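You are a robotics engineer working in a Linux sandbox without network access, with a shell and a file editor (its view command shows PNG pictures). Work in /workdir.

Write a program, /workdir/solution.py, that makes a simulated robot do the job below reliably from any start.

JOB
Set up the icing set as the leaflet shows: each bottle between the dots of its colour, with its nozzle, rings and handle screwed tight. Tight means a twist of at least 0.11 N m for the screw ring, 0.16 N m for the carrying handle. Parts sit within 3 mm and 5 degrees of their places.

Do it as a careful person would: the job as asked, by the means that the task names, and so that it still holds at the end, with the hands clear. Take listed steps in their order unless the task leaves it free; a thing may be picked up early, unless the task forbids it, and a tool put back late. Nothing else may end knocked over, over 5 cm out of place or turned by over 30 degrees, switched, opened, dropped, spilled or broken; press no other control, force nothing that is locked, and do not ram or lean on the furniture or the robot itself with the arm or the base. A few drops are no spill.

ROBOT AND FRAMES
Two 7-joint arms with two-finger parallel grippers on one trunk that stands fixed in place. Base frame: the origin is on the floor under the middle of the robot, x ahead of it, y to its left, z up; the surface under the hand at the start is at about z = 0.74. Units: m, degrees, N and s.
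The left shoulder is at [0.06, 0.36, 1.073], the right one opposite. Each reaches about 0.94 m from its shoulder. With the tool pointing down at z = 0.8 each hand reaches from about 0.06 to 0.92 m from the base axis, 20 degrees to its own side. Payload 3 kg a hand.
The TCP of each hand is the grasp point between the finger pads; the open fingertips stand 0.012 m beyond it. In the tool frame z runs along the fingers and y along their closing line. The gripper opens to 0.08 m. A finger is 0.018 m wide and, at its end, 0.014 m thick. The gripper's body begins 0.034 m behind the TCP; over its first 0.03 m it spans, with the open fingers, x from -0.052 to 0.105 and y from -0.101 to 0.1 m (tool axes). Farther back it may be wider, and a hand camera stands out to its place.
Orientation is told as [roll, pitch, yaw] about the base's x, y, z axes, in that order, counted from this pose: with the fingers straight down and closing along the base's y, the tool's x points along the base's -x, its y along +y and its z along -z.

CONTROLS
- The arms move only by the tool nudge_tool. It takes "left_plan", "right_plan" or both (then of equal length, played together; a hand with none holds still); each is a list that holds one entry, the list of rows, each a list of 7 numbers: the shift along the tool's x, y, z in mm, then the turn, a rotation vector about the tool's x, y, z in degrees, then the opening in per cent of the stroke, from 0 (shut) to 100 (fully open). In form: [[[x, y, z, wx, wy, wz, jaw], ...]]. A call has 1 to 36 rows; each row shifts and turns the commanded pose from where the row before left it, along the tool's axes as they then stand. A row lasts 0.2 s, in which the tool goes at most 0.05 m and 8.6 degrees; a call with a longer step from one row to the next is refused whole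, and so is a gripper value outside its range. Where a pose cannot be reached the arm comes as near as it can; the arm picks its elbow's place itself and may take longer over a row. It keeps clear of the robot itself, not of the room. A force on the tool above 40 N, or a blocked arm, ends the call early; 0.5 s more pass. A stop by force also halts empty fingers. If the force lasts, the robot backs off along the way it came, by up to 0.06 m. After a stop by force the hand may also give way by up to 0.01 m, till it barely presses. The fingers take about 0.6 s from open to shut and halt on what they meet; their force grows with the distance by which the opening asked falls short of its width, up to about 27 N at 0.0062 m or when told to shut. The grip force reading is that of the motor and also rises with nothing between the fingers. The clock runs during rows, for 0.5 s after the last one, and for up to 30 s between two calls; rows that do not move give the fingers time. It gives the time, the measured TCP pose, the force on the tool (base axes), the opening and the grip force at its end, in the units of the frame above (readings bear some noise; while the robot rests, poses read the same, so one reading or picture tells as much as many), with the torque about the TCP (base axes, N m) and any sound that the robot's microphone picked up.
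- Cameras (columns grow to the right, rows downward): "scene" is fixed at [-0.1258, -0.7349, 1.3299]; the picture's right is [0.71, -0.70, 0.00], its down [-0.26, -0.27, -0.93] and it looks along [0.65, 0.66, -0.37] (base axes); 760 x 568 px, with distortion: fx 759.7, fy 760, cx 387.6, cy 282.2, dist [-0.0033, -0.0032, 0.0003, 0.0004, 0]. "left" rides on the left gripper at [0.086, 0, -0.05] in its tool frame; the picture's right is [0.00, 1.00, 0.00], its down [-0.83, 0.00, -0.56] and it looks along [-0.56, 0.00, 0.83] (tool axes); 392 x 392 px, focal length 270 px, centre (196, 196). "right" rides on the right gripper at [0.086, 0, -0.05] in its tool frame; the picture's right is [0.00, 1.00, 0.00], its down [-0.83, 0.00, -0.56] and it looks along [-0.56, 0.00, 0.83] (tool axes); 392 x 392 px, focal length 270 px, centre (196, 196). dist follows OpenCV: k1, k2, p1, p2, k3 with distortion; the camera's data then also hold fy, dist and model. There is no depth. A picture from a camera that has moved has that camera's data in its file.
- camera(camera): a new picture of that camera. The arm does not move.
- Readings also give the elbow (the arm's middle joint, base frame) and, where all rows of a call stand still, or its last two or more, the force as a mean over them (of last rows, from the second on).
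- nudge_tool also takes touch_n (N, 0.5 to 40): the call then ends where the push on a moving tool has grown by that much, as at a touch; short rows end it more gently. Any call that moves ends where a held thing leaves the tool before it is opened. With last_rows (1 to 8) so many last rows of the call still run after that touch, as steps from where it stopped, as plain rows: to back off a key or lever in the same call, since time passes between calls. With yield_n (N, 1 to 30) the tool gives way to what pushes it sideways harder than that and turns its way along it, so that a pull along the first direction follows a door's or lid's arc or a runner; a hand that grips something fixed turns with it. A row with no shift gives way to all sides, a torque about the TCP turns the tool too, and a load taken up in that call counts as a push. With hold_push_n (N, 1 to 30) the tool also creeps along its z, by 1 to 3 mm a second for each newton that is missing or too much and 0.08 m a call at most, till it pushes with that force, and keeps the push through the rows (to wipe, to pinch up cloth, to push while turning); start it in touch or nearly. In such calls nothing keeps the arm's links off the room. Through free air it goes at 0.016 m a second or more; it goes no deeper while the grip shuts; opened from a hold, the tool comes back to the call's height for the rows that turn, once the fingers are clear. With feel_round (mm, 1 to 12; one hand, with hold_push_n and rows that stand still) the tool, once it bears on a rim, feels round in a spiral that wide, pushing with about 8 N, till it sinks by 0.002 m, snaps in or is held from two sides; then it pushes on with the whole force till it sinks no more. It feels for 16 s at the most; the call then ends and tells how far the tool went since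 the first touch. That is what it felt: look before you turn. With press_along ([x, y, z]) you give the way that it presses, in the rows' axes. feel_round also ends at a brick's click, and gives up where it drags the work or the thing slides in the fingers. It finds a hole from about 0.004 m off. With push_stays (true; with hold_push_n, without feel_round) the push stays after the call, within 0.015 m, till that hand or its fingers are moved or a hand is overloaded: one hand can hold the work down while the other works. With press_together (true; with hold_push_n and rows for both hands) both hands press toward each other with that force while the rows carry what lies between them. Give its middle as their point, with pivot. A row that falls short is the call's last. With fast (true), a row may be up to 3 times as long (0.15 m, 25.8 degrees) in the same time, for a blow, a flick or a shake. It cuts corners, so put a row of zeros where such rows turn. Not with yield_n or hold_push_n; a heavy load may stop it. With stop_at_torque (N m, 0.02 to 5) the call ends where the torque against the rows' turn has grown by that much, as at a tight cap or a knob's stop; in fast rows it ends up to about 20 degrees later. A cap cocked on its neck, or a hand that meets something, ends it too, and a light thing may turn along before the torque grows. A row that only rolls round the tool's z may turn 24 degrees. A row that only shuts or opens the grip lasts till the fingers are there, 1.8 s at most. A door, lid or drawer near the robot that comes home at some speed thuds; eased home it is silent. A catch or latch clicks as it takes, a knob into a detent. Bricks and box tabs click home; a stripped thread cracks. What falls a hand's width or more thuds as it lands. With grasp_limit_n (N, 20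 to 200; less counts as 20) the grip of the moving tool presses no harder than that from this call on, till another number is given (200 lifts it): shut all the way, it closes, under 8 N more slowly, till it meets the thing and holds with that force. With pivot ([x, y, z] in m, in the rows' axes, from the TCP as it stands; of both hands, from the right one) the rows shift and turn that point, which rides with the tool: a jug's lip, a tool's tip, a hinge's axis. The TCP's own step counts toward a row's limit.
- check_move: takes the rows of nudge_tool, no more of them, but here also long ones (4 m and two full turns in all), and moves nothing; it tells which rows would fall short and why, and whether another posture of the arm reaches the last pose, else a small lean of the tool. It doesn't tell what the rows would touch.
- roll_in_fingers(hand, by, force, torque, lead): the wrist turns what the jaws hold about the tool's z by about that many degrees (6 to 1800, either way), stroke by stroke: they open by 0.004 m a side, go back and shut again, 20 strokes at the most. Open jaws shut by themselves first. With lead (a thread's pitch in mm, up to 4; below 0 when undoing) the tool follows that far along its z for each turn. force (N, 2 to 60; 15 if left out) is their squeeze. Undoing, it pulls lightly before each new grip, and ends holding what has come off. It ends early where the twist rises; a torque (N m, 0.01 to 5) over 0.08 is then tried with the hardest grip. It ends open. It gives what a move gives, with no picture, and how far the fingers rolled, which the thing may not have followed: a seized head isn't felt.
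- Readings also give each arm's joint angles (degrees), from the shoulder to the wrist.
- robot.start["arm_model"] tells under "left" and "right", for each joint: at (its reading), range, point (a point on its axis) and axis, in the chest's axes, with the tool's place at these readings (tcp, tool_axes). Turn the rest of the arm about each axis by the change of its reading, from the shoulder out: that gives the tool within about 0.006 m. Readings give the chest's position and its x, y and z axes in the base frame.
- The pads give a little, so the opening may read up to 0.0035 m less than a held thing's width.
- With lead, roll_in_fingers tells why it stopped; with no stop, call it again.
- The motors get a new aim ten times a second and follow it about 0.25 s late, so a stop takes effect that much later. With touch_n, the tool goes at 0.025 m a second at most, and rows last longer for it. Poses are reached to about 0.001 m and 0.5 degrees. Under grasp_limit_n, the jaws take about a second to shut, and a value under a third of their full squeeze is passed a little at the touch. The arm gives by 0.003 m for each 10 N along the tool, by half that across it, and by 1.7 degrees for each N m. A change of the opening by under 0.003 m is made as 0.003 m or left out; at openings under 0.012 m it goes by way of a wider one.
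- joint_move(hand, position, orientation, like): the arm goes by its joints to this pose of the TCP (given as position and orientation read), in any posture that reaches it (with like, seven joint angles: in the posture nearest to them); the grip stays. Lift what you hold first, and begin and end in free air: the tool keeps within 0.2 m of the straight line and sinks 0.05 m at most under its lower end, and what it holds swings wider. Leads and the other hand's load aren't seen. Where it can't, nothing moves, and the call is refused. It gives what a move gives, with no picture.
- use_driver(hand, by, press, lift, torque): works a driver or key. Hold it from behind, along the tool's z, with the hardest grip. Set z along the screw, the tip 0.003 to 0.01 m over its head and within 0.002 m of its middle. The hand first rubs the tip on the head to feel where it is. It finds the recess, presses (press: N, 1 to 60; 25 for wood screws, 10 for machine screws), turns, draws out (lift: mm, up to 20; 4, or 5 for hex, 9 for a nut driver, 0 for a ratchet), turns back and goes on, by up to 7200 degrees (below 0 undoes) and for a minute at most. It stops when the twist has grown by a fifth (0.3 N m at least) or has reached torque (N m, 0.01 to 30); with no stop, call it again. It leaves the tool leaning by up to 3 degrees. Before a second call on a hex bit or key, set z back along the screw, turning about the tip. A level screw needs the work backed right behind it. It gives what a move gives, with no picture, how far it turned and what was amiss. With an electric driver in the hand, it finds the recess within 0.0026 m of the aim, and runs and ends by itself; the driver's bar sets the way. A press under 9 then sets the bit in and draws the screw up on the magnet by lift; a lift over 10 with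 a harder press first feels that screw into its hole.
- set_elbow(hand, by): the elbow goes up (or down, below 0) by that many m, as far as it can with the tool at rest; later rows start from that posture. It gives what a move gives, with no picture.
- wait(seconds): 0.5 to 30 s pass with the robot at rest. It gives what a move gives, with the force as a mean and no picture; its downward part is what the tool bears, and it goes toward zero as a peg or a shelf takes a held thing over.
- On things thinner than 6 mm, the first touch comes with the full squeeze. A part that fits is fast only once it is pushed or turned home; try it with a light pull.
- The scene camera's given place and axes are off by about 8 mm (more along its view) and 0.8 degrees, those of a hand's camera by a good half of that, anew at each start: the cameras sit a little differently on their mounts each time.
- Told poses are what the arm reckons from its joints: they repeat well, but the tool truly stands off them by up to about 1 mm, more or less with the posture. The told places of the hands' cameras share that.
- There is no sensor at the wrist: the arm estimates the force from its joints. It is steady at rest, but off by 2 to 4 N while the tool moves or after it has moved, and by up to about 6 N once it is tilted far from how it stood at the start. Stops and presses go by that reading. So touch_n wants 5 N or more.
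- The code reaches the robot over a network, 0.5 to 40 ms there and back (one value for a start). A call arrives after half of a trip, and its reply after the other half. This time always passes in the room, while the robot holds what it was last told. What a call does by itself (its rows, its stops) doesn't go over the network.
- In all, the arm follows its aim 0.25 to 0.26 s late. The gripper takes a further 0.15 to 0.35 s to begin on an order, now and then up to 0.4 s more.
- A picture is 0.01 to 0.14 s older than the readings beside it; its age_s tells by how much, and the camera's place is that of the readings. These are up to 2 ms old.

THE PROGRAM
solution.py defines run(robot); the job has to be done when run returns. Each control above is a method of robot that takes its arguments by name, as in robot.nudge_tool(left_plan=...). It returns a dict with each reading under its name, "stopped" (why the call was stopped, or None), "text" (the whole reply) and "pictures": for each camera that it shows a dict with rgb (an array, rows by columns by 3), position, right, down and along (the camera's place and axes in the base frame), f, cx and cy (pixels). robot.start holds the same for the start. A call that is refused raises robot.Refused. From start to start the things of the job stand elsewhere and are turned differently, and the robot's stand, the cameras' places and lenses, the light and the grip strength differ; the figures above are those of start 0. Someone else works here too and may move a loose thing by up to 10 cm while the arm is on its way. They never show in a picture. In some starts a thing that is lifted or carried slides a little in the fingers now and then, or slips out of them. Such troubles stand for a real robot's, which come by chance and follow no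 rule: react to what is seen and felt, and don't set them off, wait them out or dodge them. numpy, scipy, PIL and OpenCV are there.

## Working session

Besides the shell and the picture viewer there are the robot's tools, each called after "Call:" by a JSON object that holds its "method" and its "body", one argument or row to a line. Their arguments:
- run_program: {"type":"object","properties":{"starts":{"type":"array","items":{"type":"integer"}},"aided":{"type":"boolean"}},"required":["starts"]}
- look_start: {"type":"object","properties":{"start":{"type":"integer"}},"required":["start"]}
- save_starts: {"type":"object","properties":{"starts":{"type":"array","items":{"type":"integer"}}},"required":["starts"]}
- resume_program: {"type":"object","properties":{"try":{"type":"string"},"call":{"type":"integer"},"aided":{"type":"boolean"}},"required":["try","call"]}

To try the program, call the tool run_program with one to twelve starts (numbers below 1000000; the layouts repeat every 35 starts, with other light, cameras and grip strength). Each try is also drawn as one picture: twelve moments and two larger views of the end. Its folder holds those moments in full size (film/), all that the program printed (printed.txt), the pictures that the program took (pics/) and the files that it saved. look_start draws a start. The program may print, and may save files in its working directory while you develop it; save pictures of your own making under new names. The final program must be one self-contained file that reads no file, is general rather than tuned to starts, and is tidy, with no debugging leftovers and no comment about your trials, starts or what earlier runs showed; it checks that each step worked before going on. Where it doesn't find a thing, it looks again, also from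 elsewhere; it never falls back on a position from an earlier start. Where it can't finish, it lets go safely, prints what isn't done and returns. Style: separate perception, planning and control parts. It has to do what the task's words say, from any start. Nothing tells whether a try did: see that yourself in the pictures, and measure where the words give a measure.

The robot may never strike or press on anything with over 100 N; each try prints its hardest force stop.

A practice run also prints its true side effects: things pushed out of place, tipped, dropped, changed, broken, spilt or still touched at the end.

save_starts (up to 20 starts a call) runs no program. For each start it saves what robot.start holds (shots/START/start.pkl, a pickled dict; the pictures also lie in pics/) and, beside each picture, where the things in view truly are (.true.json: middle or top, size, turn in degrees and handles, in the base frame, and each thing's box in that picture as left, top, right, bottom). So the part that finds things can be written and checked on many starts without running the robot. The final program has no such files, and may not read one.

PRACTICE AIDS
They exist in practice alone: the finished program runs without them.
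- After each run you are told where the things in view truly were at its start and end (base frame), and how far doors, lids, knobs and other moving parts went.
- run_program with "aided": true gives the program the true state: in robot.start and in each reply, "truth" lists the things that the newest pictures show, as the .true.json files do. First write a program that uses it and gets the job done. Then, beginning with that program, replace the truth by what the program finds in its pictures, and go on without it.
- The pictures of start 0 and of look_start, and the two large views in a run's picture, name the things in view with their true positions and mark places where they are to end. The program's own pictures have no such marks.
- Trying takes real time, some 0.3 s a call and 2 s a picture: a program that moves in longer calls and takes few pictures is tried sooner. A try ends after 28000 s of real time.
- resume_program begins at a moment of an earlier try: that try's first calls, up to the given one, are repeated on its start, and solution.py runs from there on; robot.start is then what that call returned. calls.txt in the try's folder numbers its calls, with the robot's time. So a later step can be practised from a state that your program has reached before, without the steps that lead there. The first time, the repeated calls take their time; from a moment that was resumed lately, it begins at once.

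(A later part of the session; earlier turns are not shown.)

```bash
cd /workdir && sed -n 1,370p src/p7_ctrl.py
```

```text
# ----------------------------------------------------------------------------------------------------------------
# Control
# ----------------------------------------------------------------------------------------------------------------

class Setback(Exception):
    """A step went wrong in a way that another attempt may mend."""


class Arm:
    """One arm with its gripper and camera.

    aim follows the pose last commanded, from which rows are counted; load is (part, its pose in the tool frame)
    while a part is held; grasp is set while the fingers stand round a part; origin holds the poses of tool and
    part at the last taking.
    """

    def __init__(self, robot, side):
        self.robot, self.side = robot, side
        self.mount = np.zeros(6)
        self.load = self.grasp = self.origin = None
        self.note(robot.start)
        self.aim, self.jaw = self.pose, self.opening

    def note(self, reply):
        turned = Rotation.from_euler("xyz", reply[f"{self.side}_orientation"], degrees=True).as_matrix()
        self.pose = Pose(reply[f"{self.side}_position"], turned @ TOOL_DOWN)
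        self.opening, self.elbow = reply[f"{self.side}_opening"], vec(*reply[f"{self.side}_elbow"])
        self.wrist = -SIDES[self.side] * reply[f"{self.side}_joint angles"][6]
        if self.load:
            self.load[0].pose = self.pose @ self.load[1]
        return reply

    def nudge(self, rows, **options):
        jaw = float(np.clip(100 * self.jaw / STROKE, 0, 100))
        plan = [[float(x) for x in row] + [jaw] for row in rows]
        return self.note(self.robot.nudge_tool(**{f"{self.side}_plan": [plan]}, **options))["stopped"]

    def play(self, poses, **options):
        """Sends one row for each pose. Returns why the call was stopped, or None."""
        steps = [a.inverse() @ b for a, b in zip([self.aim] + poses, poses)]
        stopped = self.nudge([[*(1000 * s.p), *Rotation.from_matrix(s.R).as_rotvec(degrees=True)] for s in steps],
                             **options)
        self.aim = self.pose if stopped else poses[-1]
        return stopped

    def lags(self, times=1):
        distance, angle = self.aim.gap(self.pose)
        return distance > 0.004 * times or angle > 2 * times

    def follow(self, poses):
        """Moves through poses, one per row, and makes up for a small shortfall."""
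        for first in range(0, len(poses), 36):
            stopped = self.play(poses[first:first + 36])
            if self.lags():
                stopped = self.play([self.aim] * 2)
            if self.lags() and not self.lags(3):
                goal, self.aim = self.aim, self.pose
                stopped = self.play([goal] * 2)
            if stopped or self.lags():
                self.aim = self.pose
                raise Setback(stopped or f"the {self.side} arm fell short")
            self.aim = Leg(self.aim, self.pose).at(0.3)

    def run(self, legs):
        """Follows some legs, with pauses to raise the elbow, which swings out as the tool turns."""
        step, turn_step = (0.028, 6.5) if self.load else (0.04, 7.5)
        poses = [pose for leg in legs for pose in leg.rows(step, turn_step)]
        turned = np.cumsum([0] + [a.gap(b)[1] for a, b in zip(poses, poses[1:])])
        stretches = np.ceil(turned[-1] / 70)
        for index, stretch in itertools.groupby(zip(turned, poses), lambda row: int(row[0] * stretches / (turned[-1] + 1))):
            if index:
                self.raise_elbow()
            self.follow([pose for _, pose in stretch])

    def straight(self, pose):
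        self.run([Leg(self.aim, pose)])

    def feel(self, pose, force):
        """Goes slowly straight to a pose. Returns True if it met something on the way."""
        leg = Leg(self.aim, pose)
        poses = [leg.at(t) for t in np.linspace(0, 1, int(leg.length / 0.003) + 2)[1:]]
        for first in range(0, len(poses), 36):
            stopped = self.play(poses[first:first + 36], touch_n=force)
            if stopped and "as much as was asked" not in stopped:
                raise Setback(stopped)
            if stopped or self.lags():
                return True
        return False

    def unwind(self):
        """Turns the wrist away from the end of its range."""
        off_middle = self.wrist - 45 * SIDES[self.side]
        if abs(off_middle) > 125:
            self.straight(self.aim @ Pose(0 * UP, turn(UP, -np.sign(off_middle) * 50)))

    def raise_elbow(self):
        sideways = unit(np.cross(UP, self.pose.backed(0.2).p - shoulder(self.side)))
        if abs((self.elbow - shoulder(self.side)) @ sideways) > 0.09:
            self.note(self.robot.set_elbow(hand=self.side, by=0.15))

    def is_flipped(self):
        return abs(wrap(self.wrist - posture(self.side, self.pose)[3])) > 80

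    def unfold(self):
        """Brings an arm back into its usual posture: the elbow up, and the wrist not flipped over."""
        self.raise_elbow()
        if self.is_flipped():
            self.straight(self.aim.shifted(max(1.02 - self.aim.p[2], 0) * UP))
            self.straight(Pose(self.aim.p, aligning(self.aim.axis, -UP) @ self.aim.R))
        if self.is_flipped():
            with suppress(self.robot.Refused):
                self.note(self.robot.joint_move(hand=self.side, position=parking_pose(self.side).p.tolist(),
                                                orientation=[0, 0, 0], like=[0, -45, 0, 155, 0, 70, 0]))
            self.aim = self.pose

    def feel_round(self, width):
        """Presses down and searches in a spiral for the hole."""
        down = [float(x) for x in self.aim.R.T @ -UP]
        self.nudge([[0] * 6] * 4, hold_push_n=8, feel_round=width, press_along=down)
        self.aim = self.pose

    def set_jaw(self, opening):
        self.jaw = opening
        self.nudge([[0] * 6])

    def roll(self, angle, torque, lead):
        """Turns the held part about the tool's axis. Returns how far, and why it was stopped."""
        reply = self.note(self.robot.roll_in_fingers(hand=self.side, by=angle, force=15, torque=torque, lead=lead))
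        self.aim, self.jaw = self.pose, self.opening
        return abs(reply.get("fingers rolled", 0.0)), reply["stopped"] or ""

    def close_in(self, part, grasp, tool):
        """Brings the open fingers round a part; a shallow grasp goes on until the fingertips touch."""
        self.grasp, self.jaw = grasp, grasp.opening
        self.straight(tool.backed(0.04))
        self.feel(tool.backed(-0.7 * grasp.short), 12)
        if (tool.p - self.pose.p) @ tool.axis > 0.003:
            part.lose()
            raise Setback(f"the fingers met something on the way to the {part.name}")

    def grips(self):
        """Whether the fingers stand as far apart as the grasp needs."""
        return abs(self.opening - self.grasp.width) < 0.004

    def shut_on(self, part):
        self.set_jaw(0.0)
        if not self.grips():
            part.lose()
            raise Setback(f"the fingers did not close on the {part.name}")
        grip = self.pose.inverse() @ part.pose
        self.load = part, grip.shifted(vec(0, -(grip @ (self.grasp.height * UP))[1], 0))
        self.origin, part.close_views = (self.pose, part.pose), []

    def check_hold(self):
        """Shuts the fingers again, and gives the part up unless they still hold it as they did."""
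        self.set_jaw(0.0)
        if not self.grips():
            self.give_up()

    def give_up(self):
        """Lowers whatever is left in the fingers until it touches, and counts the part as lost."""
        if self.opening > 0.004:
            self.feel(self.aim.shifted((TABLE - self.aim.p[2]) * UP), 6)
        self.load[0].lose()
        self.load = None

    def release(self):
        self.load = None
        self.set_jaw(self.grasp.opening)

    def withdraw(self):
        """Opens the fingers and draws them back from what they stand round."""
        self.release()
        self.grasp = None
        self.straight(self.aim.backed(Planner.HOVER))

    def look(self):
        picture = self.robot.camera(camera=self.side)["pictures"][self.side]
        return View(picture, self.pose, self.opening, self.mount)


class Thread:
    """A screw thread: its pitch (mm), the turn from first touch to tight (degrees) and the torque to ask for."""

    def __init__(self, lead, travel, torque):
        self.lead, self.travel, self.torque = lead, travel, torque


class Job:
    ATTEMPTS = 8
    THREADS = {"ring": Thread(3.0, 900, 0.24), "handle": Thread(1.25, 1400, 0.27)}

    def __init__(self, robot):
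        self.robot = robot
        self.scene = Scene()
        self.planner = Planner(self.scene)
        self.arms = {side: Arm(robot, side) for side in SIDES}
        self.overview = []
        self.caddy_in_doubt = False
        self.ring_on, self.turned, self.tight, self.put_off = {}, Counter(), set(), set()

    # Getting about

    def go(self, arm, pose):
        """Takes an arm to a pose, clear of the things and of the other hand."""
        other_hand = self.arms[OTHER[arm.side]].pose
        arm.unfold()
        arm.run(self.planner.route(arm.side, arm.aim, pose, max(arm.jaw, arm.opening), arm.load, other_hand))

    def park(self, arm):
        if arm.pose.gap(parking_pose(arm.side))[0] > 0.02:
            self.go(arm, parking_pose(arm.side))

    def travel(self, arm, pose):
        """Takes an arm to a pose, with the other arm parked out of its way."""
        self.park(self.arms[OTHER[arm.side]])
        self.go(arm, pose)

    def look_at(self, arm, target, distance, swing=0, elevation=65):
        """A list with one view of a point, or with none if the arm can't get a sight of it."""
        pose = self.planner.viewpoint(arm.side, target, distance, swing, elevation)
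        if pose is None:
            return []
        self.travel(arm, pose)
        return [arm.look()]

    def nearest_arm(self, point):
        return min(self.arms.values(), key=lambda arm: np.linalg.norm(point - shoulder(arm.side))
                   - 0.05 * (arm.pose.gap(parking_pose(arm.side))[0] > 0.02))

    # Finding things

    def sweep(self, arm, x=0.62):
        """Views of an arm's side of the table from high up."""
        arm.jaw = STROKE
        views = []
        for y in (0.44, 0.24, 0.04) if arm.side == "left" else (-0.28, -0.1):
            target = vec(x, y, TABLE)
            views += self.look_at(arm, target, 0.44, -SIDES[arm.side] * bearing(target - shoulder(arm.side)), 76)
        return views

    def calibrate_camera(self, arm, views):
        centre = self.scene.caddy @ (CADDY_HEIGHT * UP)
        for swings in ((40, -30, -100), (10, -60, 70)):
            for swing in swings:
                views += self.look_at(arm, centre, 0.26, swing, 62)
            result = calibrate(views, self.scene.caddy)
            if result:
                arm.mount, caddy = result
                for view in views:
                    view.remount(arm.mount)
                return caddy
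        raise Setback(f"the {arm.side} camera could not be calibrated")

    def survey(self):
        scene, left, right = self.scene, self.arms["left"], self.arms["right"]
        views = []
        for x in (0.62, 0.52, 0.7):
            views += self.sweep(left, x)
            scene.caddy, scene.leaflet = find_caddy(views), find_leaflet(views)
            if scene.caddy and scene.leaflet:
                break
        else:
            raise Setback("the caddy or the leaflet was not found")
        scene.caddy = self.calibrate_camera(left, views)
        more = self.sweep(right)
        self.calibrate_camera(right, more)
        views += more
        scene.table, scene.leaflet = find_table(views), find_leaflet(views) or scene.leaflet
        for swing in (30, -30) if scene.find(scene.rack, views, least=Scene.HINTED) else ():
            views += self.look_at(right, scene.rack.middle + 0.03 * UP, 0.38, swing, 62)
        scene.read(views)
        self.overview = views

    def look_round(self, point):
        """Yields ever more views of the surroundings of a point."""
        arm, views = self.nearest_arm(point), []
        arm.jaw = STROKE
        for distance, stances in ((0.3, ((40, 62), (-45, 62))), (0.38, ((-100, 75), (75, 55)))):
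            for swing, elevation in stances:
                views += self.look_at(arm, vec(*point[:2], TABLE + 0.02), distance, swing, elevation)
            if views:
                yield views

    def look_for(self, part):
        """Yields ever more views in which to seek a lost part: (views, the point it is near, the support to ask)."""
        near = part.last_seen
        for views in () if near is None else self.look_round(near):
            yield views, near, Scene.FOUND
        for x, least in ((0.62, Scene.SEEN), (0.48, Scene.HINTED), (0.76, Scene.HINTED)):
            views = [view for arm in self.arms.values() for view in self.sweep(arm, x)]
            self.scene.table = find_table(self.overview + views)
            yield views, None, least

    def search(self, part):
        """Looks for a lost part, and inspects the likeliest sightings until one is borne out."""
        fits, inspected = [], []
        for views, near, least in self.look_for(part):
            fits = sorted(fits + self.scene.sightings(part, views, near), key=lambda fit: -fit.support)
            fresh = (fit for fit in fits if fit.support > least
                     and all(np.linalg.norm(fit.pose @ part.kind.middle - point) > 0.02 for point in inspected))
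            for fit in itertools.islice(fresh, 3):
                part.pose = fit.pose
                inspected.append(part.middle)
                if self.inspect(part):
                    return
        part.last_seen = None
        raise Setback(f"the {part.name} was not found")

    def search_caddy(self):
        """Finds the caddy again, and checks that what was put on it is still there."""
        scene = self.scene
        for views in self.look_round(scene.caddy.p):
            if not scene.confirm_caddy(views):
                scene.move_caddy(find_caddy(views) or scene.caddy)
            if scene.confirm_caddy(views):
                self.caddy_in_doubt = False
                for colour in (c for c in COLOURS if self.ring_on.get(c) not in self.tight):
                    for part in (part for part in (scene.bottles[colour], scene.nozzles[colour]) if part.seated):
                        fit = scene.measure(part, part.pose, views)
                        if fit.seen > 0.3 and fit.support < Scene.SEEN:
                            part.lose()
                return
        raise Setback("the caddy was not found")

    def doubt_caddy(self, what):
        self.caddy_in_doubt = True
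        raise Setback(f"the {what} was not where it had been")

    # Taking and placing

    def measure_grip(self, arm):
        """Looks at the part in the fingers and notes how it lies there. Returns the view."""
        part, grip = arm.load
        view = arm.look()
        if not arm.grips():
            raise Setback(f"the {part.name} left the fingers")
        fit = fit_held(part, grip, view)
        if fit.support > 0.3:
            part.pose, arm.load = fit.pose, (part, view.tool.inverse() @ fit.pose)
        return view

    def inspect(self, part):
        """Measures a part from two sides at close range. Returns False, and gives it up for lost, if it isn't there."""
        for _ in range(3):
            arm, views, point = self.nearest_arm(part.middle), [], part.middle
            arm.jaw = STROKE
            for tool in self.planner.close_viewpoints(arm.side, part):
                self.travel(arm, tool)
                views.append(arm.look())
            if not self.scene.find(part, views, point):
                break
            if np.linalg.norm(part.middle - point) < 0.03:
                part.close_views = views
                return True
        part.lose()
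        return False

    def locate(self, part):
        """Makes sure of a part's pose: inspects it if it has fallen over, and searches for it if it is lost."""
        if part.pose and not part.close_views and not is_upright(part.pose):
            self.inspect(part)
        if part.pose is None:
            self.search(part)

    def approach(self, part, move):
        """Brings open fingers round a part. Returns the arm, or None if the part lies otherwise than was planned for."""
        scene, arm = self.scene, self.arms[move.side]
```

```bash
cd /workdir && sed -n 371,730p src/p7_ctrl.py
```

```text
        arm.jaw = max(move.grasp.opening, 0.05)
        self.travel(arm, move.take.backed(Planner.HOVER))
        view, before = arm.look(), part.pose
        scene.update([view], part)
        if not (scene.confirm(part, [view]) and (not part.close_views or scene.confirm(part, part.close_views + [view]))):
            part.close_views = []
            if not scene.find(part, [view], part.middle, Scene.CERTAIN):
                part.lose()
            return None
        take = (part.pose @ before.inverse() @ move.take if part.kind.name == "bottle" or not is_upright(before)
                else move.take.shifted(part.pose.p - before.p))
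        room = Obstacles(scene, arm.side, part).clearance(take, move.grasp.opening, retreat=Planner.HOVER)
        if take.gap(move.take)[0] > 0.006 or room < 0.0015 or strain(arm.side, take) == np.inf:
            return None
        part.misses[move.grasp.key] += 1
        arm.close_in(part, move.grasp, take)
        return arm

    def take(self, part, move):
        """Grasps a part and lifts it. Returns the arm, or None if the part lies otherwise than was planned for.

        A handle that sits cocked on its peg is set straight first, as it would take the rack along.
        """
        arm = self.approach(part, move)
        if arm:
            arm.shut_on(part)
            part.misses.clear()
            if part is self.scene.handle and 4 < angle_between(part.pose.axis, UP) < 30:
                arm.straight(self.placing_pose(arm, arm.aim, Pose(part.pose.p)))
            arm.straight(arm.aim.shifted(0.03 * UP))
        return arm

    def placing_pose(self, arm, near, goal):
        """The tool pose close to near that puts the held part's base and axis on a goal."""
        part, grip = arm.load
        R = aligning(near.R @ grip.axis, goal.axis) @ near.R
        if part.kind.name == "bottle":
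            sideways = goal.R.T @ R @ grip.R[:, 0]
            R = turn(goal.axis, -wrap(bearing(sideways), 90)) @ R
        return Pose(goal.p - R @ grip.p, R)

    def set_down(self, arm, near, goal):
        """Puts the held part on the table."""
        part = arm.load[0]
        self.travel(arm, self.placing_pose(arm, near, goal).shifted(0.04 * UP))
        self.measure_grip(arm)
        place = self.placing_pose(arm, near, goal)
        arm.straight(place.shifted(0.035 * UP))
        arm.feel(place.shifted(-0.008 * UP), 6)
        part.pose = place @ arm.load[1]
        arm.withdraw()
        if not is_upright(goal):
            part.lose()

    def hand_over(self, giver, move):
        """Holds a part out for the other hand, which takes it over. Returns that hand and its move."""
        part, onward = giver.load[0], move.onward
        taker = self.arms[onward.side]
        part.misses[move.grasp.key] += 1
        self.travel(giver, self.placing_pose(giver, move.place, move.goal))
        taker.jaw = onward.grasp.opening
        self.go(taker, onward.take.backed(Planner.HOVER))
        self.measure_grip(giver)
        giver.straight(self.placing_pose(giver, move.place, move.goal))
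        taker.close_in(part, onward.grasp, onward.take)
        taker.shut_on(part)
        giver.withdraw()
        part.misses.clear()
        return taker, onward

    def relay(self, part, move):
        """Brings a part to a bare place, from where it is easier to take."""
        arm = self.take(part, move)
        if arm and move.onward:
            arm, move = self.hand_over(arm, move)
        if arm:
            self.set_down(arm, move.place, move.goal)

    def drag(self, part, stroke):
        """Draws or pushes a part that can't be grasped where it is into the open, with the shut fingertips."""
        arm, first = self.arms[stroke.side], stroke.first
        arm.jaw = 0.0
        self.travel(arm, first.backed(Planner.HOVER))
        arm.straight(first.backed(0.02))
        if stroke.pushing:
            if arm.feel(first, 6):
                arm.straight(arm.aim.shifted(0.002 * UP))
        elif arm.feel(first.shifted(0.006 * UP), 6) or arm.feel(first.shifted(-0.006 * UP), 6):
            arm.straight(arm.aim.shifted(-0.002 * UP))
        arm.feel(arm.aim.shifted(stroke.last.p - first.p), 15)
        arm.straight(arm.aim.backed(Planner.HOVER))
        part.pose = stroke.goal
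        part.lose()

    def make_room(self, part, move):
        """Moves a neighbour aside if that makes a part much easier to take. Returns whether it set about it.

        The first time, the part is only put off, as the other steps may clear the way.
        """
        other = self.planner.plan_clearing(part, move.cost if move else np.inf)
        if other and other.kind is part.kind and part not in self.put_off:
            self.put_off.add(part)
            raise Setback(f"the {part.name} is hemmed in")
        if other:
            self.locate(other)
            move = self.planner.plan_relay(other)
            if move:
                self.relay(other, move)
        return other is not None

    def fetch(self, part, goal, straight=False):
        """Takes a part with a hand that can bring it to a goal, by way of a bare place if need be."""
        planner = self.planner
        for _ in range(10):
            self.locate(part)
            direct = planner.plan(part, [(0, goal)], straight) if part.pose.axis[2] > 0.5 else None
            move = direct
            if direct is None or direct.cost > 3.3:
                detour = planner.plan_relay(part)
                move = detour if detour and (direct is None or detour.cost + 1.5 < direct.cost) else direct
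                move = move or planner.plan_stroke(part)
                if (move is None or move.cost > 3.3) and self.make_room(part, move):
                    continue
            if move is None:
                part.lose()
                raise Setback(f"no way was found to take the {part.name}")
            if move is not direct:
                (self.drag if isinstance(move, Stroke) else self.relay)(part, move)
            elif self.take(part, move):
                return self.arms[move.side], move
        raise Setback(f"the {part.name} could not be brought within reach")

    def lower_onto(self, arm, place, goal, depth):
        """Lowers the held part onto a goal and gropes for the way in if it lands on a rim. Returns whether it is in."""
        part = arm.load[0]
        offsets = np.vstack([0 * UP, circle(0.0012, 0, 6), circle(0.0023, 0, 9)])
        for offset in offsets if part is self.scene.handle else offsets[:1]:
            arm.straight(place.shifted(offset + (depth + 0.005) * UP))
            arm.feel(place.shifted(offset - 0.005 * UP), 6)
            if part.pose.p[2] - goal.p[2] > 0.0027 and part is not self.scene.handle:
                arm.feel_round(4)
            if part.pose.p[2] - goal.p[2] < 0.003:
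                return True
        return False

    def insert(self, arm, move, locate, depth, gap):
        """Puts the held part onto the goal that locate measures in a view; it goes in by depth."""
        self.travel(arm, self.placing_pose(arm, move.place, move.goal).shifted((depth + gap) * UP))
        for _ in range(3):
            goal = locate(self.measure_grip(arm))
            place = self.placing_pose(arm, move.place, goal)
            if self.lower_onto(arm, place, goal, depth):
                return goal
            arm.straight(place.shifted((depth + gap) * UP))
        raise Setback(f"the {arm.load[0].name} would not go in")

    def sits_at(self, arm, part, goal, slack):
        """Whether a part is seen at a goal, from where the hand is or else from other sides."""
        views = [arm.look()]
        for swing in (45, -45, None):
            fit = self.scene.measure(part, goal, views, 0.0015)
            if fit.support > Scene.SEEN and fit.pose.gap(goal)[0] < slack:
                part.pose = fit.pose
                return True
            if swing:
                views += self.look_at(arm, goal @ part.shape.middle, 0.22, swing, 55)
        return False

    def seat(self, part, goal, locate, depth, gap):
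        """Puts a part into its socket and checks that it sits there."""
        self.locate(part)
        if part.pose.gap(goal)[0] > 0.003 or not is_upright(part.pose):
            arm, move = self.fetch(part, goal)
            goal = self.insert(arm, move, locate, depth, gap)
            arm.withdraw()
            if not self.sits_at(arm, part, goal, 0.004):
                part.lose()
                raise Setback(f"the {part.name} was not seen in its place")
        part.seated = True

    def start_thread(self, part, goal, locate, depth):
        """Puts a part on its thread and leaves the open fingers round it, in line with the thread."""
        arm, move = self.fetch(part, goal, straight=True)
        self.insert(arm, move, locate, depth, 0.012)
        arm.release()
        part.seated, self.turned[part] = True, 0
        arm.straight(Pose(part.pose.p + move.grasp.height * UP, move.place.R))
        return arm

    def is_engaged(self, part, seat):
        """Whether a part has been turned on the thread that leads to a seat, and is still there."""
        return self.turned[part] > 0 and part.pose is not None and part.pose.gap(seat)[0] < 0.012

    def resume_thread(self, part):
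        """Brings open fingers round a part that is on its thread already."""
        move = self.planner.plan(part, [(0, part.pose)], straight=True)
        arm = move and self.approach(part, move)
        if not arm:
            raise Setback(f"the {part.name} could not be taken up again")
        return arm

    def tighten(self, arm, part, seat):
        """Turns a part until it stops twice at the torque; undoes it if that comes too early or not at all."""
        thread, stops = self.THREADS[part.kind.name], 0
        while stops < 2 and self.turned[part] < 1.6 * thread.travel:
            turned, stopped = arm.roll(120 if stops else 720, thread.torque, thread.lead)
            if "hold nothing" in stopped:
                part.lose()
                raise Setback(f"the {part.name} left its thread")
            self.turned[part] += max(turned, 20)
            stops = stops + 1 if "torque asked" in stopped else 0
        run_down = stops == 2 and self.turned[part] > 0.5 * thread.travel
        if not run_down:
            arm.roll(-min(self.turned.pop(part) + 360, 1800), 2 * thread.torque, -thread.lead)
            part.lose()
        else:
            part.pose = seat
        arm.withdraw()
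        arm.unwind()
        if not run_down:
            raise Setback(f"the {part.name} did not run down its thread")
        if not self.sits_at(arm, part, seat, 0.005):
            raise Setback(f"the {part.name} was not seen in its place")
        part.seated = True
        self.tight.add(part)

    # The leaflet's steps

    def measure_caddy(self, view):
        if not self.scene.confirm_caddy([view]):
            self.doubt_caddy("caddy")

    def measure_bottle(self, colour, view):
        if not self.scene.confirm(self.scene.bottles[colour], [view]):
            self.doubt_caddy(f"{colour} bottle")

    def seat_bottle(self, colour):
        def locate(view):
            self.measure_caddy(view)
            return self.scene.pocket(colour)

        self.seat(self.scene.bottles[colour], self.scene.pocket(colour), locate, CADDY_HEIGHT - POCKET_FLOOR, 0.04)

    def seat_nozzle(self, colour):
        def locate(view):
            self.measure_bottle(colour, view)
            return self.scene.on_neck(colour, NECK_TOP - SPIGOT)

        self.seat(self.scene.nozzles[colour], self.scene.on_neck(colour, NECK_TOP - SPIGOT), locate, SPIGOT, 0.022)

    def screw_ring(self, colour):
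        def locate(view):
            self.measure_bottle(colour, view)
            return scene.on_neck(colour, RING_START)

        scene, ring = self.scene, self.ring_on.get(colour)
        if self.is_engaged(ring, scene.on_neck(colour, RING_SEAT)):
            arm = self.resume_thread(ring)
        else:
            goal = scene.on_neck(colour, RING_START)
            self.ring_on.pop(colour, None)
            ring = min((ring for ring in scene.rings if ring not in self.ring_on.values()),
                       key=lambda ring: (ring.pose is None, ring in self.put_off, ring.pose and ring.pose.gap(goal)[0]))
            self.ring_on[colour] = ring
            arm = self.start_thread(ring, goal, locate, 0.0365)
        self.tighten(arm, ring, scene.on_neck(colour, RING_SEAT))

    def screw_handle(self):
        def locate(view):
            self.measure_caddy(view)
            return scene.on_stud(HANDLE_START)

        scene, handle = self.scene, self.scene.handle
        arm = (self.resume_thread(handle) if self.is_engaged(handle, scene.on_stud(0)) else
               self.start_thread(handle, scene.on_stud(HANDLE_START), locate, 0.009))
        self.tighten(arm, handle, scene.on_stud(0))

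    # The whole job

    def open_stages(self):
        """What is still to do, stage by stage in the leaflet's order; each step is (what is amiss, its action)."""
        scene = self.scene
        stages = [
            [(f"the {c} bottle is not in its pocket", partial(self.seat_bottle, c))
             for c in COLOURS if not scene.bottles[c].seated],
            [(f"the {c} bottle has no nozzle", partial(self.seat_nozzle, c))
             for c in COLOURS if not scene.nozzles[c].seated],
            [(f"the {c} bottle has no tight ring", partial(self.screw_ring, c))
             for c in COLOURS if self.ring_on.get(c) not in self.tight],
            [("the handle is not tight on the caddy", self.screw_handle)] if scene.handle not in self.tight else []]
        return [stage for stage in stages if stage]

    def put_aside(self, arm):
        """Lifts the held part clear and stands it on a bare place, or else lays it back as it was."""
        arm.straight(arm.aim.shifted(np.clip(1.05 - arm.aim.p[2], 0, 0.05) * UP))
        landing = self.planner.landing(arm.side, arm.load[0], arm.grasp)
        self.set_down(arm, *(landing[1:] if landing else arm.origin))

    def free_hands(self):
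        """Puts down what a hand still holds and draws the fingers clear."""
        for arm in self.arms.values():
            if arm.load:
                arm.check_hold()
                self.caddy_in_doubt |= arm.load is None and np.linalg.norm((arm.pose.p - self.scene.caddy.p)[:2]) < 0.2
        for arm in sorted(self.arms.values(), key=lambda arm: arm.load is not None):
            if arm.load and not self.arms[OTHER[arm.side]].load:
                self.put_aside(arm)
            elif arm.grasp:
                arm.withdraw()

    def prepare(self):
        """Frees the hands and finds whatever is unknown, in doubt or has been dropped."""
        self.free_hands()
        if not self.overview:
            self.survey()
        for _ in range(2):
            for part in self.scene.parts:
                if part.pose is None and part.last_seen is not None:
                    self.search(part)
            if self.caddy_in_doubt:
                self.search_caddy()

    def let_go(self):
        """Lets go of what a hand could not put down in a proper place."""
        for arm in self.arms.values():
            if arm.load:
                arm.give_up()
                arm.withdraw()

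    def finish(self):
        self.free_hands()
        for arm in self.arms.values():
            self.park(arm)

    def attempt(self, action):
        try:
            action()
            return True
        except (Setback, self.robot.Refused) as setback:
            print(f"Setback: {setback}.")
            return False

    def perform(self):
        """Works through the stages in order, trying each step several times. Returns what is left undone."""
        tries = Counter()
        while self.open_stages() and any(self.attempt(self.prepare) for _ in range(3)):
            amiss, action = min(self.open_stages()[0], key=lambda step: tries[step[0]])
            if tries[amiss] == self.ATTEMPTS:
                break
            tries[amiss] += 1
            self.attempt(action)
        any(self.attempt(action) for action in (self.finish, self.finish, lambda: (self.let_go(), self.finish())))
        return [amiss for stage in self.open_stages() for amiss, _ in stage]


def run(robot):
    undone = Job(robot).perform()
    print("Not done: " + "; ".join(undone) + "." if undone else "The icing set is assembled.")
```

```bash
cd /workdir && cat dev/tail.py dev/x_drop.py; cat S L; cat dev/t_pl.py dev/t_as.py dev/ed.py
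```

```text
# ======================= development harness =======================
import os as _os
import pickle as _pk, time as _time, traceback as _tb, builtins as _bi
_LOG = []
class _D: truth = []; n = 0; calls = 0; t = 0; known = {}
def _log(*a):
    if not _LOG: _LOG.append(open('log.txt', 'w'))
    _LOG[0].write('%6.1f ' % _D.t + ' '.join(str(x) for x in a) + '\n'); _LOG[0].flush()
def print(*a):
    _log('PRINT', *a); _bi.print('%.0f' % _D.t, *a)
_r = lambda x, k=1: np.round(np.asarray(x, float), k).tolist()
def _true(key, m):
    c = [t for t in _D.truth if key in t['name']]
    return min(c, key=lambda t: np.linalg.norm(m - t['centre'])) if c else None
def _cmp(kind, colour, pose):
    key = {'ring': 'screw', 'handle': 'handle', 'rack': 'rack'}.get(kind.name, colour)
    m = pose @ vec(0, 0, {'ring': .007, 'rack': .013}.get(kind.name, kind.shape.height / 2)); t = _true(key, m)
    s = 'at %s tilt %.1f' % (_r(m, 4), angle_between(pose.axis, UP))
    if t: s += ' err %s tilt %d' % (_r((m - t['centre']) * 1e3), t['tilt']) + (' yaw %.1f' % wrap(bearing(pose.R[:, 0]) - t['yaw'], 90) if kind.name == 'bottle' else '')
    return s
class _Robot:
    def __init__(s, r): s._r = r; s.start = r.start; s.Refused = r.Refused; _D.truth = r.start.get('truth') or []; _D.t = r.start.get('time', 0)
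    def __getattr__(s, name):
        def f(**k):
            _D.calls += 1; r = getattr(s._r, name)(**k); _D.t = r.get('time', _D.t)
            if r.get('truth'): _D.truth = r['truth']
            if name == 'camera':
                _D.last = (r['pictures'][k['camera']], k['camera']); return r
            h = k.get('hand') or ('left' if 'left_plan' in k else 'right'); o = {a: b for a, b in k.items() if 'plan' not in a and a not in ('hand', 'press_along')}
            if name != 'check_move':
                _log('  #%d' % _D.calls, name[:5], h[0], len(k[h + '_plan'][0]) if h + '_plan' in k else '', o or '', r[h + '_position'], _r(r[h + '_orientation'], 0), 'F', r[h + '_wrist_force'], 'op', r[h + '_opening'], 'j' + ','.join('%.0f' % x for x in r[h + '_joint angles']), 'E%s' % _r(r[h + '_elbow'], 2) if name == 'set_elbow' else '',
                     ('STOP ' + r['stopped'].replace('the force on the tool changed by as much as was asked', 'TOUCH|').split('|')[0][:160]) if r['stopped'] else '', {a: b for a, b in r.items() if not a.startswith(('left', 'right', 'chest', 'stopped')) and a not in ("text", "time", "truth", "pictures", "head pan, tilt")} or '')
            return r
        return f
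_look = Arm.look
def _look2(s):
    v = _look(s); _D.n += 1; v.n = _D.n
    _pk.dump(dict(pic=_D.last[0], tool=(s.pose.p, s.pose.R), opening=s.opening, mount=s.mount, side=s.side, truth=_D.truth, load=s.load and (s.load[0].kind.name, s.load[0].colour, s.load[1].p, s.load[1].R)), open('v%03d.pkl' % _D.n, 'wb'))
    _log('  #%d view %d' % (_D.calls, _D.n), s.side); _watch(); return v
Arm.look = _look2
def _watch():
    for t in _D.truth:
        if 'screw' in t['name']: continue
        k = t['name']; o = _D.known.get(k)
        if o and (np.linalg.norm(np.array(o['centre']) - t['centre']) > .004 or abs(o['tilt'] - t['tilt']) > 4): _log('    TRUE', k, t['centre'], 'yaw', t['yaw'], 'tilt', t['tilt'], 'was', o['centre'])
        _D.known[k] = t
_refit = Scene.measure; _D.quiet = 0
def _refit2(s, part, pose, views, *a, **k):
    f = _refit(s, part, pose, views, *a, **k)
    if not _D.quiet: _log('    refit', part.name, [v.n for v in views], 'sup %.2f seen %.2f' % (f.support, f.seen), 'moved', _r((f.pose.p - pose.p) * 1e3), _cmp(part.kind, part.colour, f.pose))
    return f
Scene.measure = _refit2
_cand = Scene.candidates
def _cand2(s, part, views, near=None):
    _D.quiet += 1; t0 = _time.time(); F = _cand(s, part, views, near); _D.quiet -= 1
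    _log('    find', part.name, [v.n for v in views], '%.1fs' % (_time.time() - t0), *['| %.2f %s' % (f.support, _cmp(part.kind, part.colour, f.pose)) for f in F[:2]]); return F
Scene.candidates = _cand2
_fh = fit_held
def fit_held(part, grip, view):
    f = _fh(part, grip, view); g = view.tool.inverse() @ f.pose
    _log('    held', part.name, view.n, 'sup %.2f' % f.support, 'base moved', _r((g.p - grip.p) * 1e3), 'turn', _r(Rotation.from_matrix(g.R @ grip.R.T).as_rotvec(degrees=True)), _cmp(part.kind, part.colour, f.pose)); return f
_fo = fit_outline
def fit_outline(shape, start, *a, **k):
    f = _fo(shape, start, *a, **k)
    if shape is CADDY: _log('    caddy sup %.2f seen %.2f' % (f.support, f.seen), _r((f.pose.p - start.p) * 1e3), _r(f.pose.p, 4), 'turn %.1f' % f.pose.gap(start)[1])
    return f
_feel = Arm.feel; _fr = Arm.feel_round
def _ins(s, arm, move, locate, *a, **k):
    def loc(v):
        _D.goal = locate(v); return _D.goal
    g = _insert(s, arm, move, loc, *a, **k); _log('    INSERTED', arm.load[0].name, _r((arm.load[0].pose.p - g.p) * 1e3)); return g
_insert = Job.insert; Job.insert = _ins
def _fr2(s, w):
    _log('    TOUCH', s.load[0].name, _r((s.load[0].pose.p - _D.goal.p) * 1e3)); return _fr(s, w)
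Arm.feel_round = _fr2
_cal = calibrate
def calibrate(views, caddy):
    r = _cal(views, caddy); _log('    calibrate', r and (_r(r[0][:3] * 1e3), _r(np.degrees(r[0][3:]), 2), _r(r[1].p, 4)))
    if r: _pk.dump(r[0], open('mount_%s.pkl' % _D.last[1], 'wb'))
    return r
_plan = Planner.plan
def _plan2(s, part, goals, *a, **k):
    t0 = _time.time(); m = _plan(s, part, goals, *a, **k)
    _log('    plan', part.name, '%.1fs' % (_time.time() - t0), m and (m.side, 'cost %.2f' % m.cost, _r(m.grasp.key, 4), _r(m.take.p, 3), _r(posture(m.side, m.take), 2), _r(m.place.p, 3), _r(posture(m.side, m.place), 2))); return m
Planner.plan = _plan2
_ph = Planner.plan_handover
def _ph2(s, part, start):
    t0 = _time.time(); m = _ph(s, part, start)
    _log('    handover', part.name, '%.1fs' % (_time.time() - t0), m and (m.side, 'cost %.2f' % m.cost, _r(m.grasp.key, 4), _r(m.goal.p, 3), _r(m.goal.axis, 2), _r(posture(m.side, m.place), 2), _r(posture(m.onward.side, m.onward.take), 2))); return m
Planner.plan_handover = _ph2
for _n in ('seat_bottle', 'seat_nozzle', 'screw_ring', 'screw_handle', 'survey', 'relay', 'search', 'search_caddy', 'put_aside', 'inspect', 'tighten', 'insert', 'set_down', 'take', 'hand_over', 'resume_thread', 'drag', 'make_room'):
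    def _w(f, n):
        def g(s, *a, **k):
            _log('==' if n[:2] in ('se', 'sc', 'su') else '--', n, *[getattr(x, 'name', x) for x in a if isinstance(x, (str, Part))]); return f(s, *a, **k)
        return g
    setattr(Job, _n, _w(getattr(Job, _n), _n))
def _dump(s, why):
    sc = s.scene; _D.dumps = getattr(_D, 'dumps', 0) + 1
    f = lambda p: p and (p.p, p.R)
    _pk.dump(dict(caddy=f(sc.caddy), leaflet=f(sc.leaflet), table=sc.table, parts=[(f(p.pose), p.seated) for p in [sc.rack] + sc.parts]), open('scene%02d.pkl' % _D.dumps, 'wb')); _log('    DUMP', _D.dumps, why)
def _w2(f, n):
    def g(s, *a, **k):
        _dump(s, n); return f(s, *a, **k)
    return g
Job.relay = _w2(Job.relay, 'relay'); Job.search = _w2(Job.search, 'search'); Job.drag = _w2(Job.drag, 'drag'); Job.inspect = _w2(Job.inspect, 'inspect')
_unf = Arm.unfold
def _unf2(s):
    d = wrap(s.wrist - posture(s.side, s.pose)[3])
    if abs(d) > 50: _log('    WRIST off', s.side, '%.0f' % d)
    return _unf(s)
Arm.unfold = _unf2
_run = run
def run(robot):
    t0 = _time.time()
    try: _run(_Robot(robot))
    except Exception: _log(_tb.format_exc()); _bi.print(_tb.format_exc()[-700:])
    _bi.print('sim %.0f real %.0f calls %d views %d' % (_D.t, _time.time() - t0, _D.calls, _D.n))


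# ---- practice build: lets parts fall on purpose and skips the screwing ----
_rng = np.random.default_rng()
_D.dropped = Counter(); _D.armed = None
_take0 = Job.take
def _take(s, part, move):
    arm = _take0(s, part, move)
    if arm and _D.dropped[part] == 0:
        _D.dropped[part] += 1
        if _rng.random() < DROP.get(part.kind.name, 0): _D.armed = _rng.uniform(0.04, 0.26)
    return arm
Job.take = _take
DROP = dict(bottle=.5, nozzle=.8, ring=.8, handle=.9)
_run0 = Arm.run
def _runx(s, legs):
    if _D.armed is None or not s.load: return _run0(s, legs)
    d, _D.armed = _D.armed, None
    poses = [p for leg in legs for p in leg.rows(0.028, 6.5)]
    cum = np.cumsum([a.gap(b)[0] for a, b in zip([s.aim] + poses, poses)]); k = min(int((cum < d).sum()), len(poses) - 1)
    poses = poses[:k + 3]; steps = [a.inverse() @ b for a, b in zip([s.aim] + poses, poses)]
    rows = [[float(x) for x in [*(1000 * q.p), *Rotation.from_matrix(q.R).as_rotvec(degrees=True)]] + [0.0 if i < k else float(100 * (s.opening + 0.012) / STROKE)] for i, q in enumerate(steps)]
    part = s.load[0]; s.note(s.robot.nudge_tool(**{f"{s.side}_plan": [rows]})); s.aim = s.pose
    _log('DROP', part.name, 'after %.3f' % d, 'at', _r(poses[k].p, 3)); s.jaw = s.opening
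    s.nudge([[0] * 6] * 6)
    raise Setback(f"dropped {part.name}")
Arm.run = _runx
def _tighten(s, arm, part, seat):
    arm.withdraw(); part.seated = True; s.tight.add(part)
Job.tighten = _tighten
def _perform(s):
    sc = s.scene; out = []
    steps = ([(sc.bottles[c].name, partial(s.seat_bottle, c), lambda c=c: sc.bottles[c].seated, lambda: True) for c in COLOURS]
             + [(sc.nozzles[c].name, partial(s.seat_nozzle, c), lambda c=c: sc.nozzles[c].seated, lambda c=c: sc.bottles[c].seated) for c in COLOURS]
             + [('ring ' + c, partial(s.screw_ring, c), lambda c=c: s.ring_on.get(c) in s.tight, lambda c=c: sc.bottles[c].seated and sc.nozzles[c].seated) for c in COLOURS]
             + [('handle', s.screw_handle, lambda: sc.handle in s.tight, lambda: True)])
    for name, act, done, can in steps:
        t0 = _D.t
        for k in range(5):
            any(s.attempt(s.prepare) for _ in range(2))
            if done() or not can() or k == 4 or _D.t - t0 > 500: break
            s.attempt(act)
        _log('STEP', name, 'ok' if done() else 'FAILED' if can() else 'skipped', 'tries', k, '%.0fs' % (_D.t - t0))
        if not done(): out.append(name)
    s.attempt(s.finish); return out
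Job.perform = _perform
def print(*a):
    _log('PRINT', *a)
    if not a[0].startswith('Setback'): _bi.print('%.0f' % _D.t, *a)
#!/bin/bash
# S run : short story of every start of a run
for d in /workdir/runs/$(printf %03d $1)_start*; do [ -n "$2" ] && [ "${d##*start}" != "$2" ] && continue; echo "## ${d##*/}"; python3 - $d <<'P'
import sys,re
out=[];last=None
for l in open(sys.argv[1]+'/log.txt'):
    t=l[:6].strip(); r=l[7:].strip(); s=None
    if r.startswith('DROP'): s='\n'+t+' '+r[:r.index(' at')].replace('after ',''); wait=r.split()[-7] if 0 else None
    elif r.startswith('STEP'): s=r[5:].replace('tries ','t') if not re.search(r'ok tries [01] ',r) else None
    elif r.startswith('PRINT Setback') and 'dropped' not in r: s='!'+t+' '+re.sub(r'stopped in row \d+ \(\w+ hand\): |; the commanded.*','',r[15:])[:44]
    elif re.match(r'(--|==) (relay|drag|hand_over|put_aside|resume)',r): s=r.split()[1]
    elif r.startswith('find') and float(t)>40:
        m=re.search(r'\| (\S+) at .*? tilt (\S+)(?: err (\[.*?\]) tilt (\d+))?',r)
        s='f:none' if not m else 'f%s/%.0f(%s,e%.0f)'%(m[1][1:],float(m[2]),m[4],sum(x*x for x in eval(m[3] or '[0]'))**.5)
    elif 'Traceback' in r or 'set_e' in r or 'WRIST' in r: s=r[:5] if 'set_e' not in r else 'elbow'
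    if s and s!=last: out.append(s); last=s
print(' '.join(out))
P
done
#!/bin/bash
# L run start t0 t1 [width]
awk -v a=${3:-0} -v b=${4:-99999} '$1>=a && $1<=b' /workdir/runs/$(printf %03d $1)_start$2/log.txt | grep -v "  #[0-9]* view" | sed -e 's/ j[-0-9,]* / /' -e "s/'//g" -e "s/{head pan.*//" -e 's/, /,/g' -e 's/  */ /g' | cut -c1-${5:-190}
from t_as import *
d=lambda m:m and (m.side,round(m.cost,1),m.pushing,m.first.p.round(3).tolist(),(m.last.p-m.first.p).round(3).tolist(),int(angle_between(m.first.axis,-UP)))
for a in sys.argv[1:]:
    run,st,dump,idx=map(int,a.split(':')); S=scene_dump(run,st,dump); part=S.parts[idx]; Pl=Planner(S); t0=time.time()
    print(a,part.middle.round(3),d(Pl.plan_stroke(part)),'%.0fs'%(time.time()-t0))
from lib import *
import time
def scene_dump(run,start,n):
    d=P(run,start,'scene%02d'%n); S=Scene(); f=lambda p:p and Pose(*p)
    S.caddy,S.leaflet,S.table=f(d['caddy']),f(d['leaflet']),d['table']
    for p,(q,s) in zip([S.rack]+S.parts,d['parts']): p.pose,p.seated=f(q),s
    return S
def sub(f,a,b,n=1):
    f='/workdir/'+f; s=open(f).read(); assert s.count(a)>=1,(f,a); assert n==0 or s.count(a)==n,(f,a,s.count(a)); open(f,'w').write(s.replace(a,b))
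def between(f,a,b,new):
    f='/workdir/'+f; s=open(f).read(); assert s.count(a)==1,(f,a,s.count(a)); i=s.index(a); j=s.index(b,i+1); open(f,'w').write(s[:i]+new+s[j:])
```

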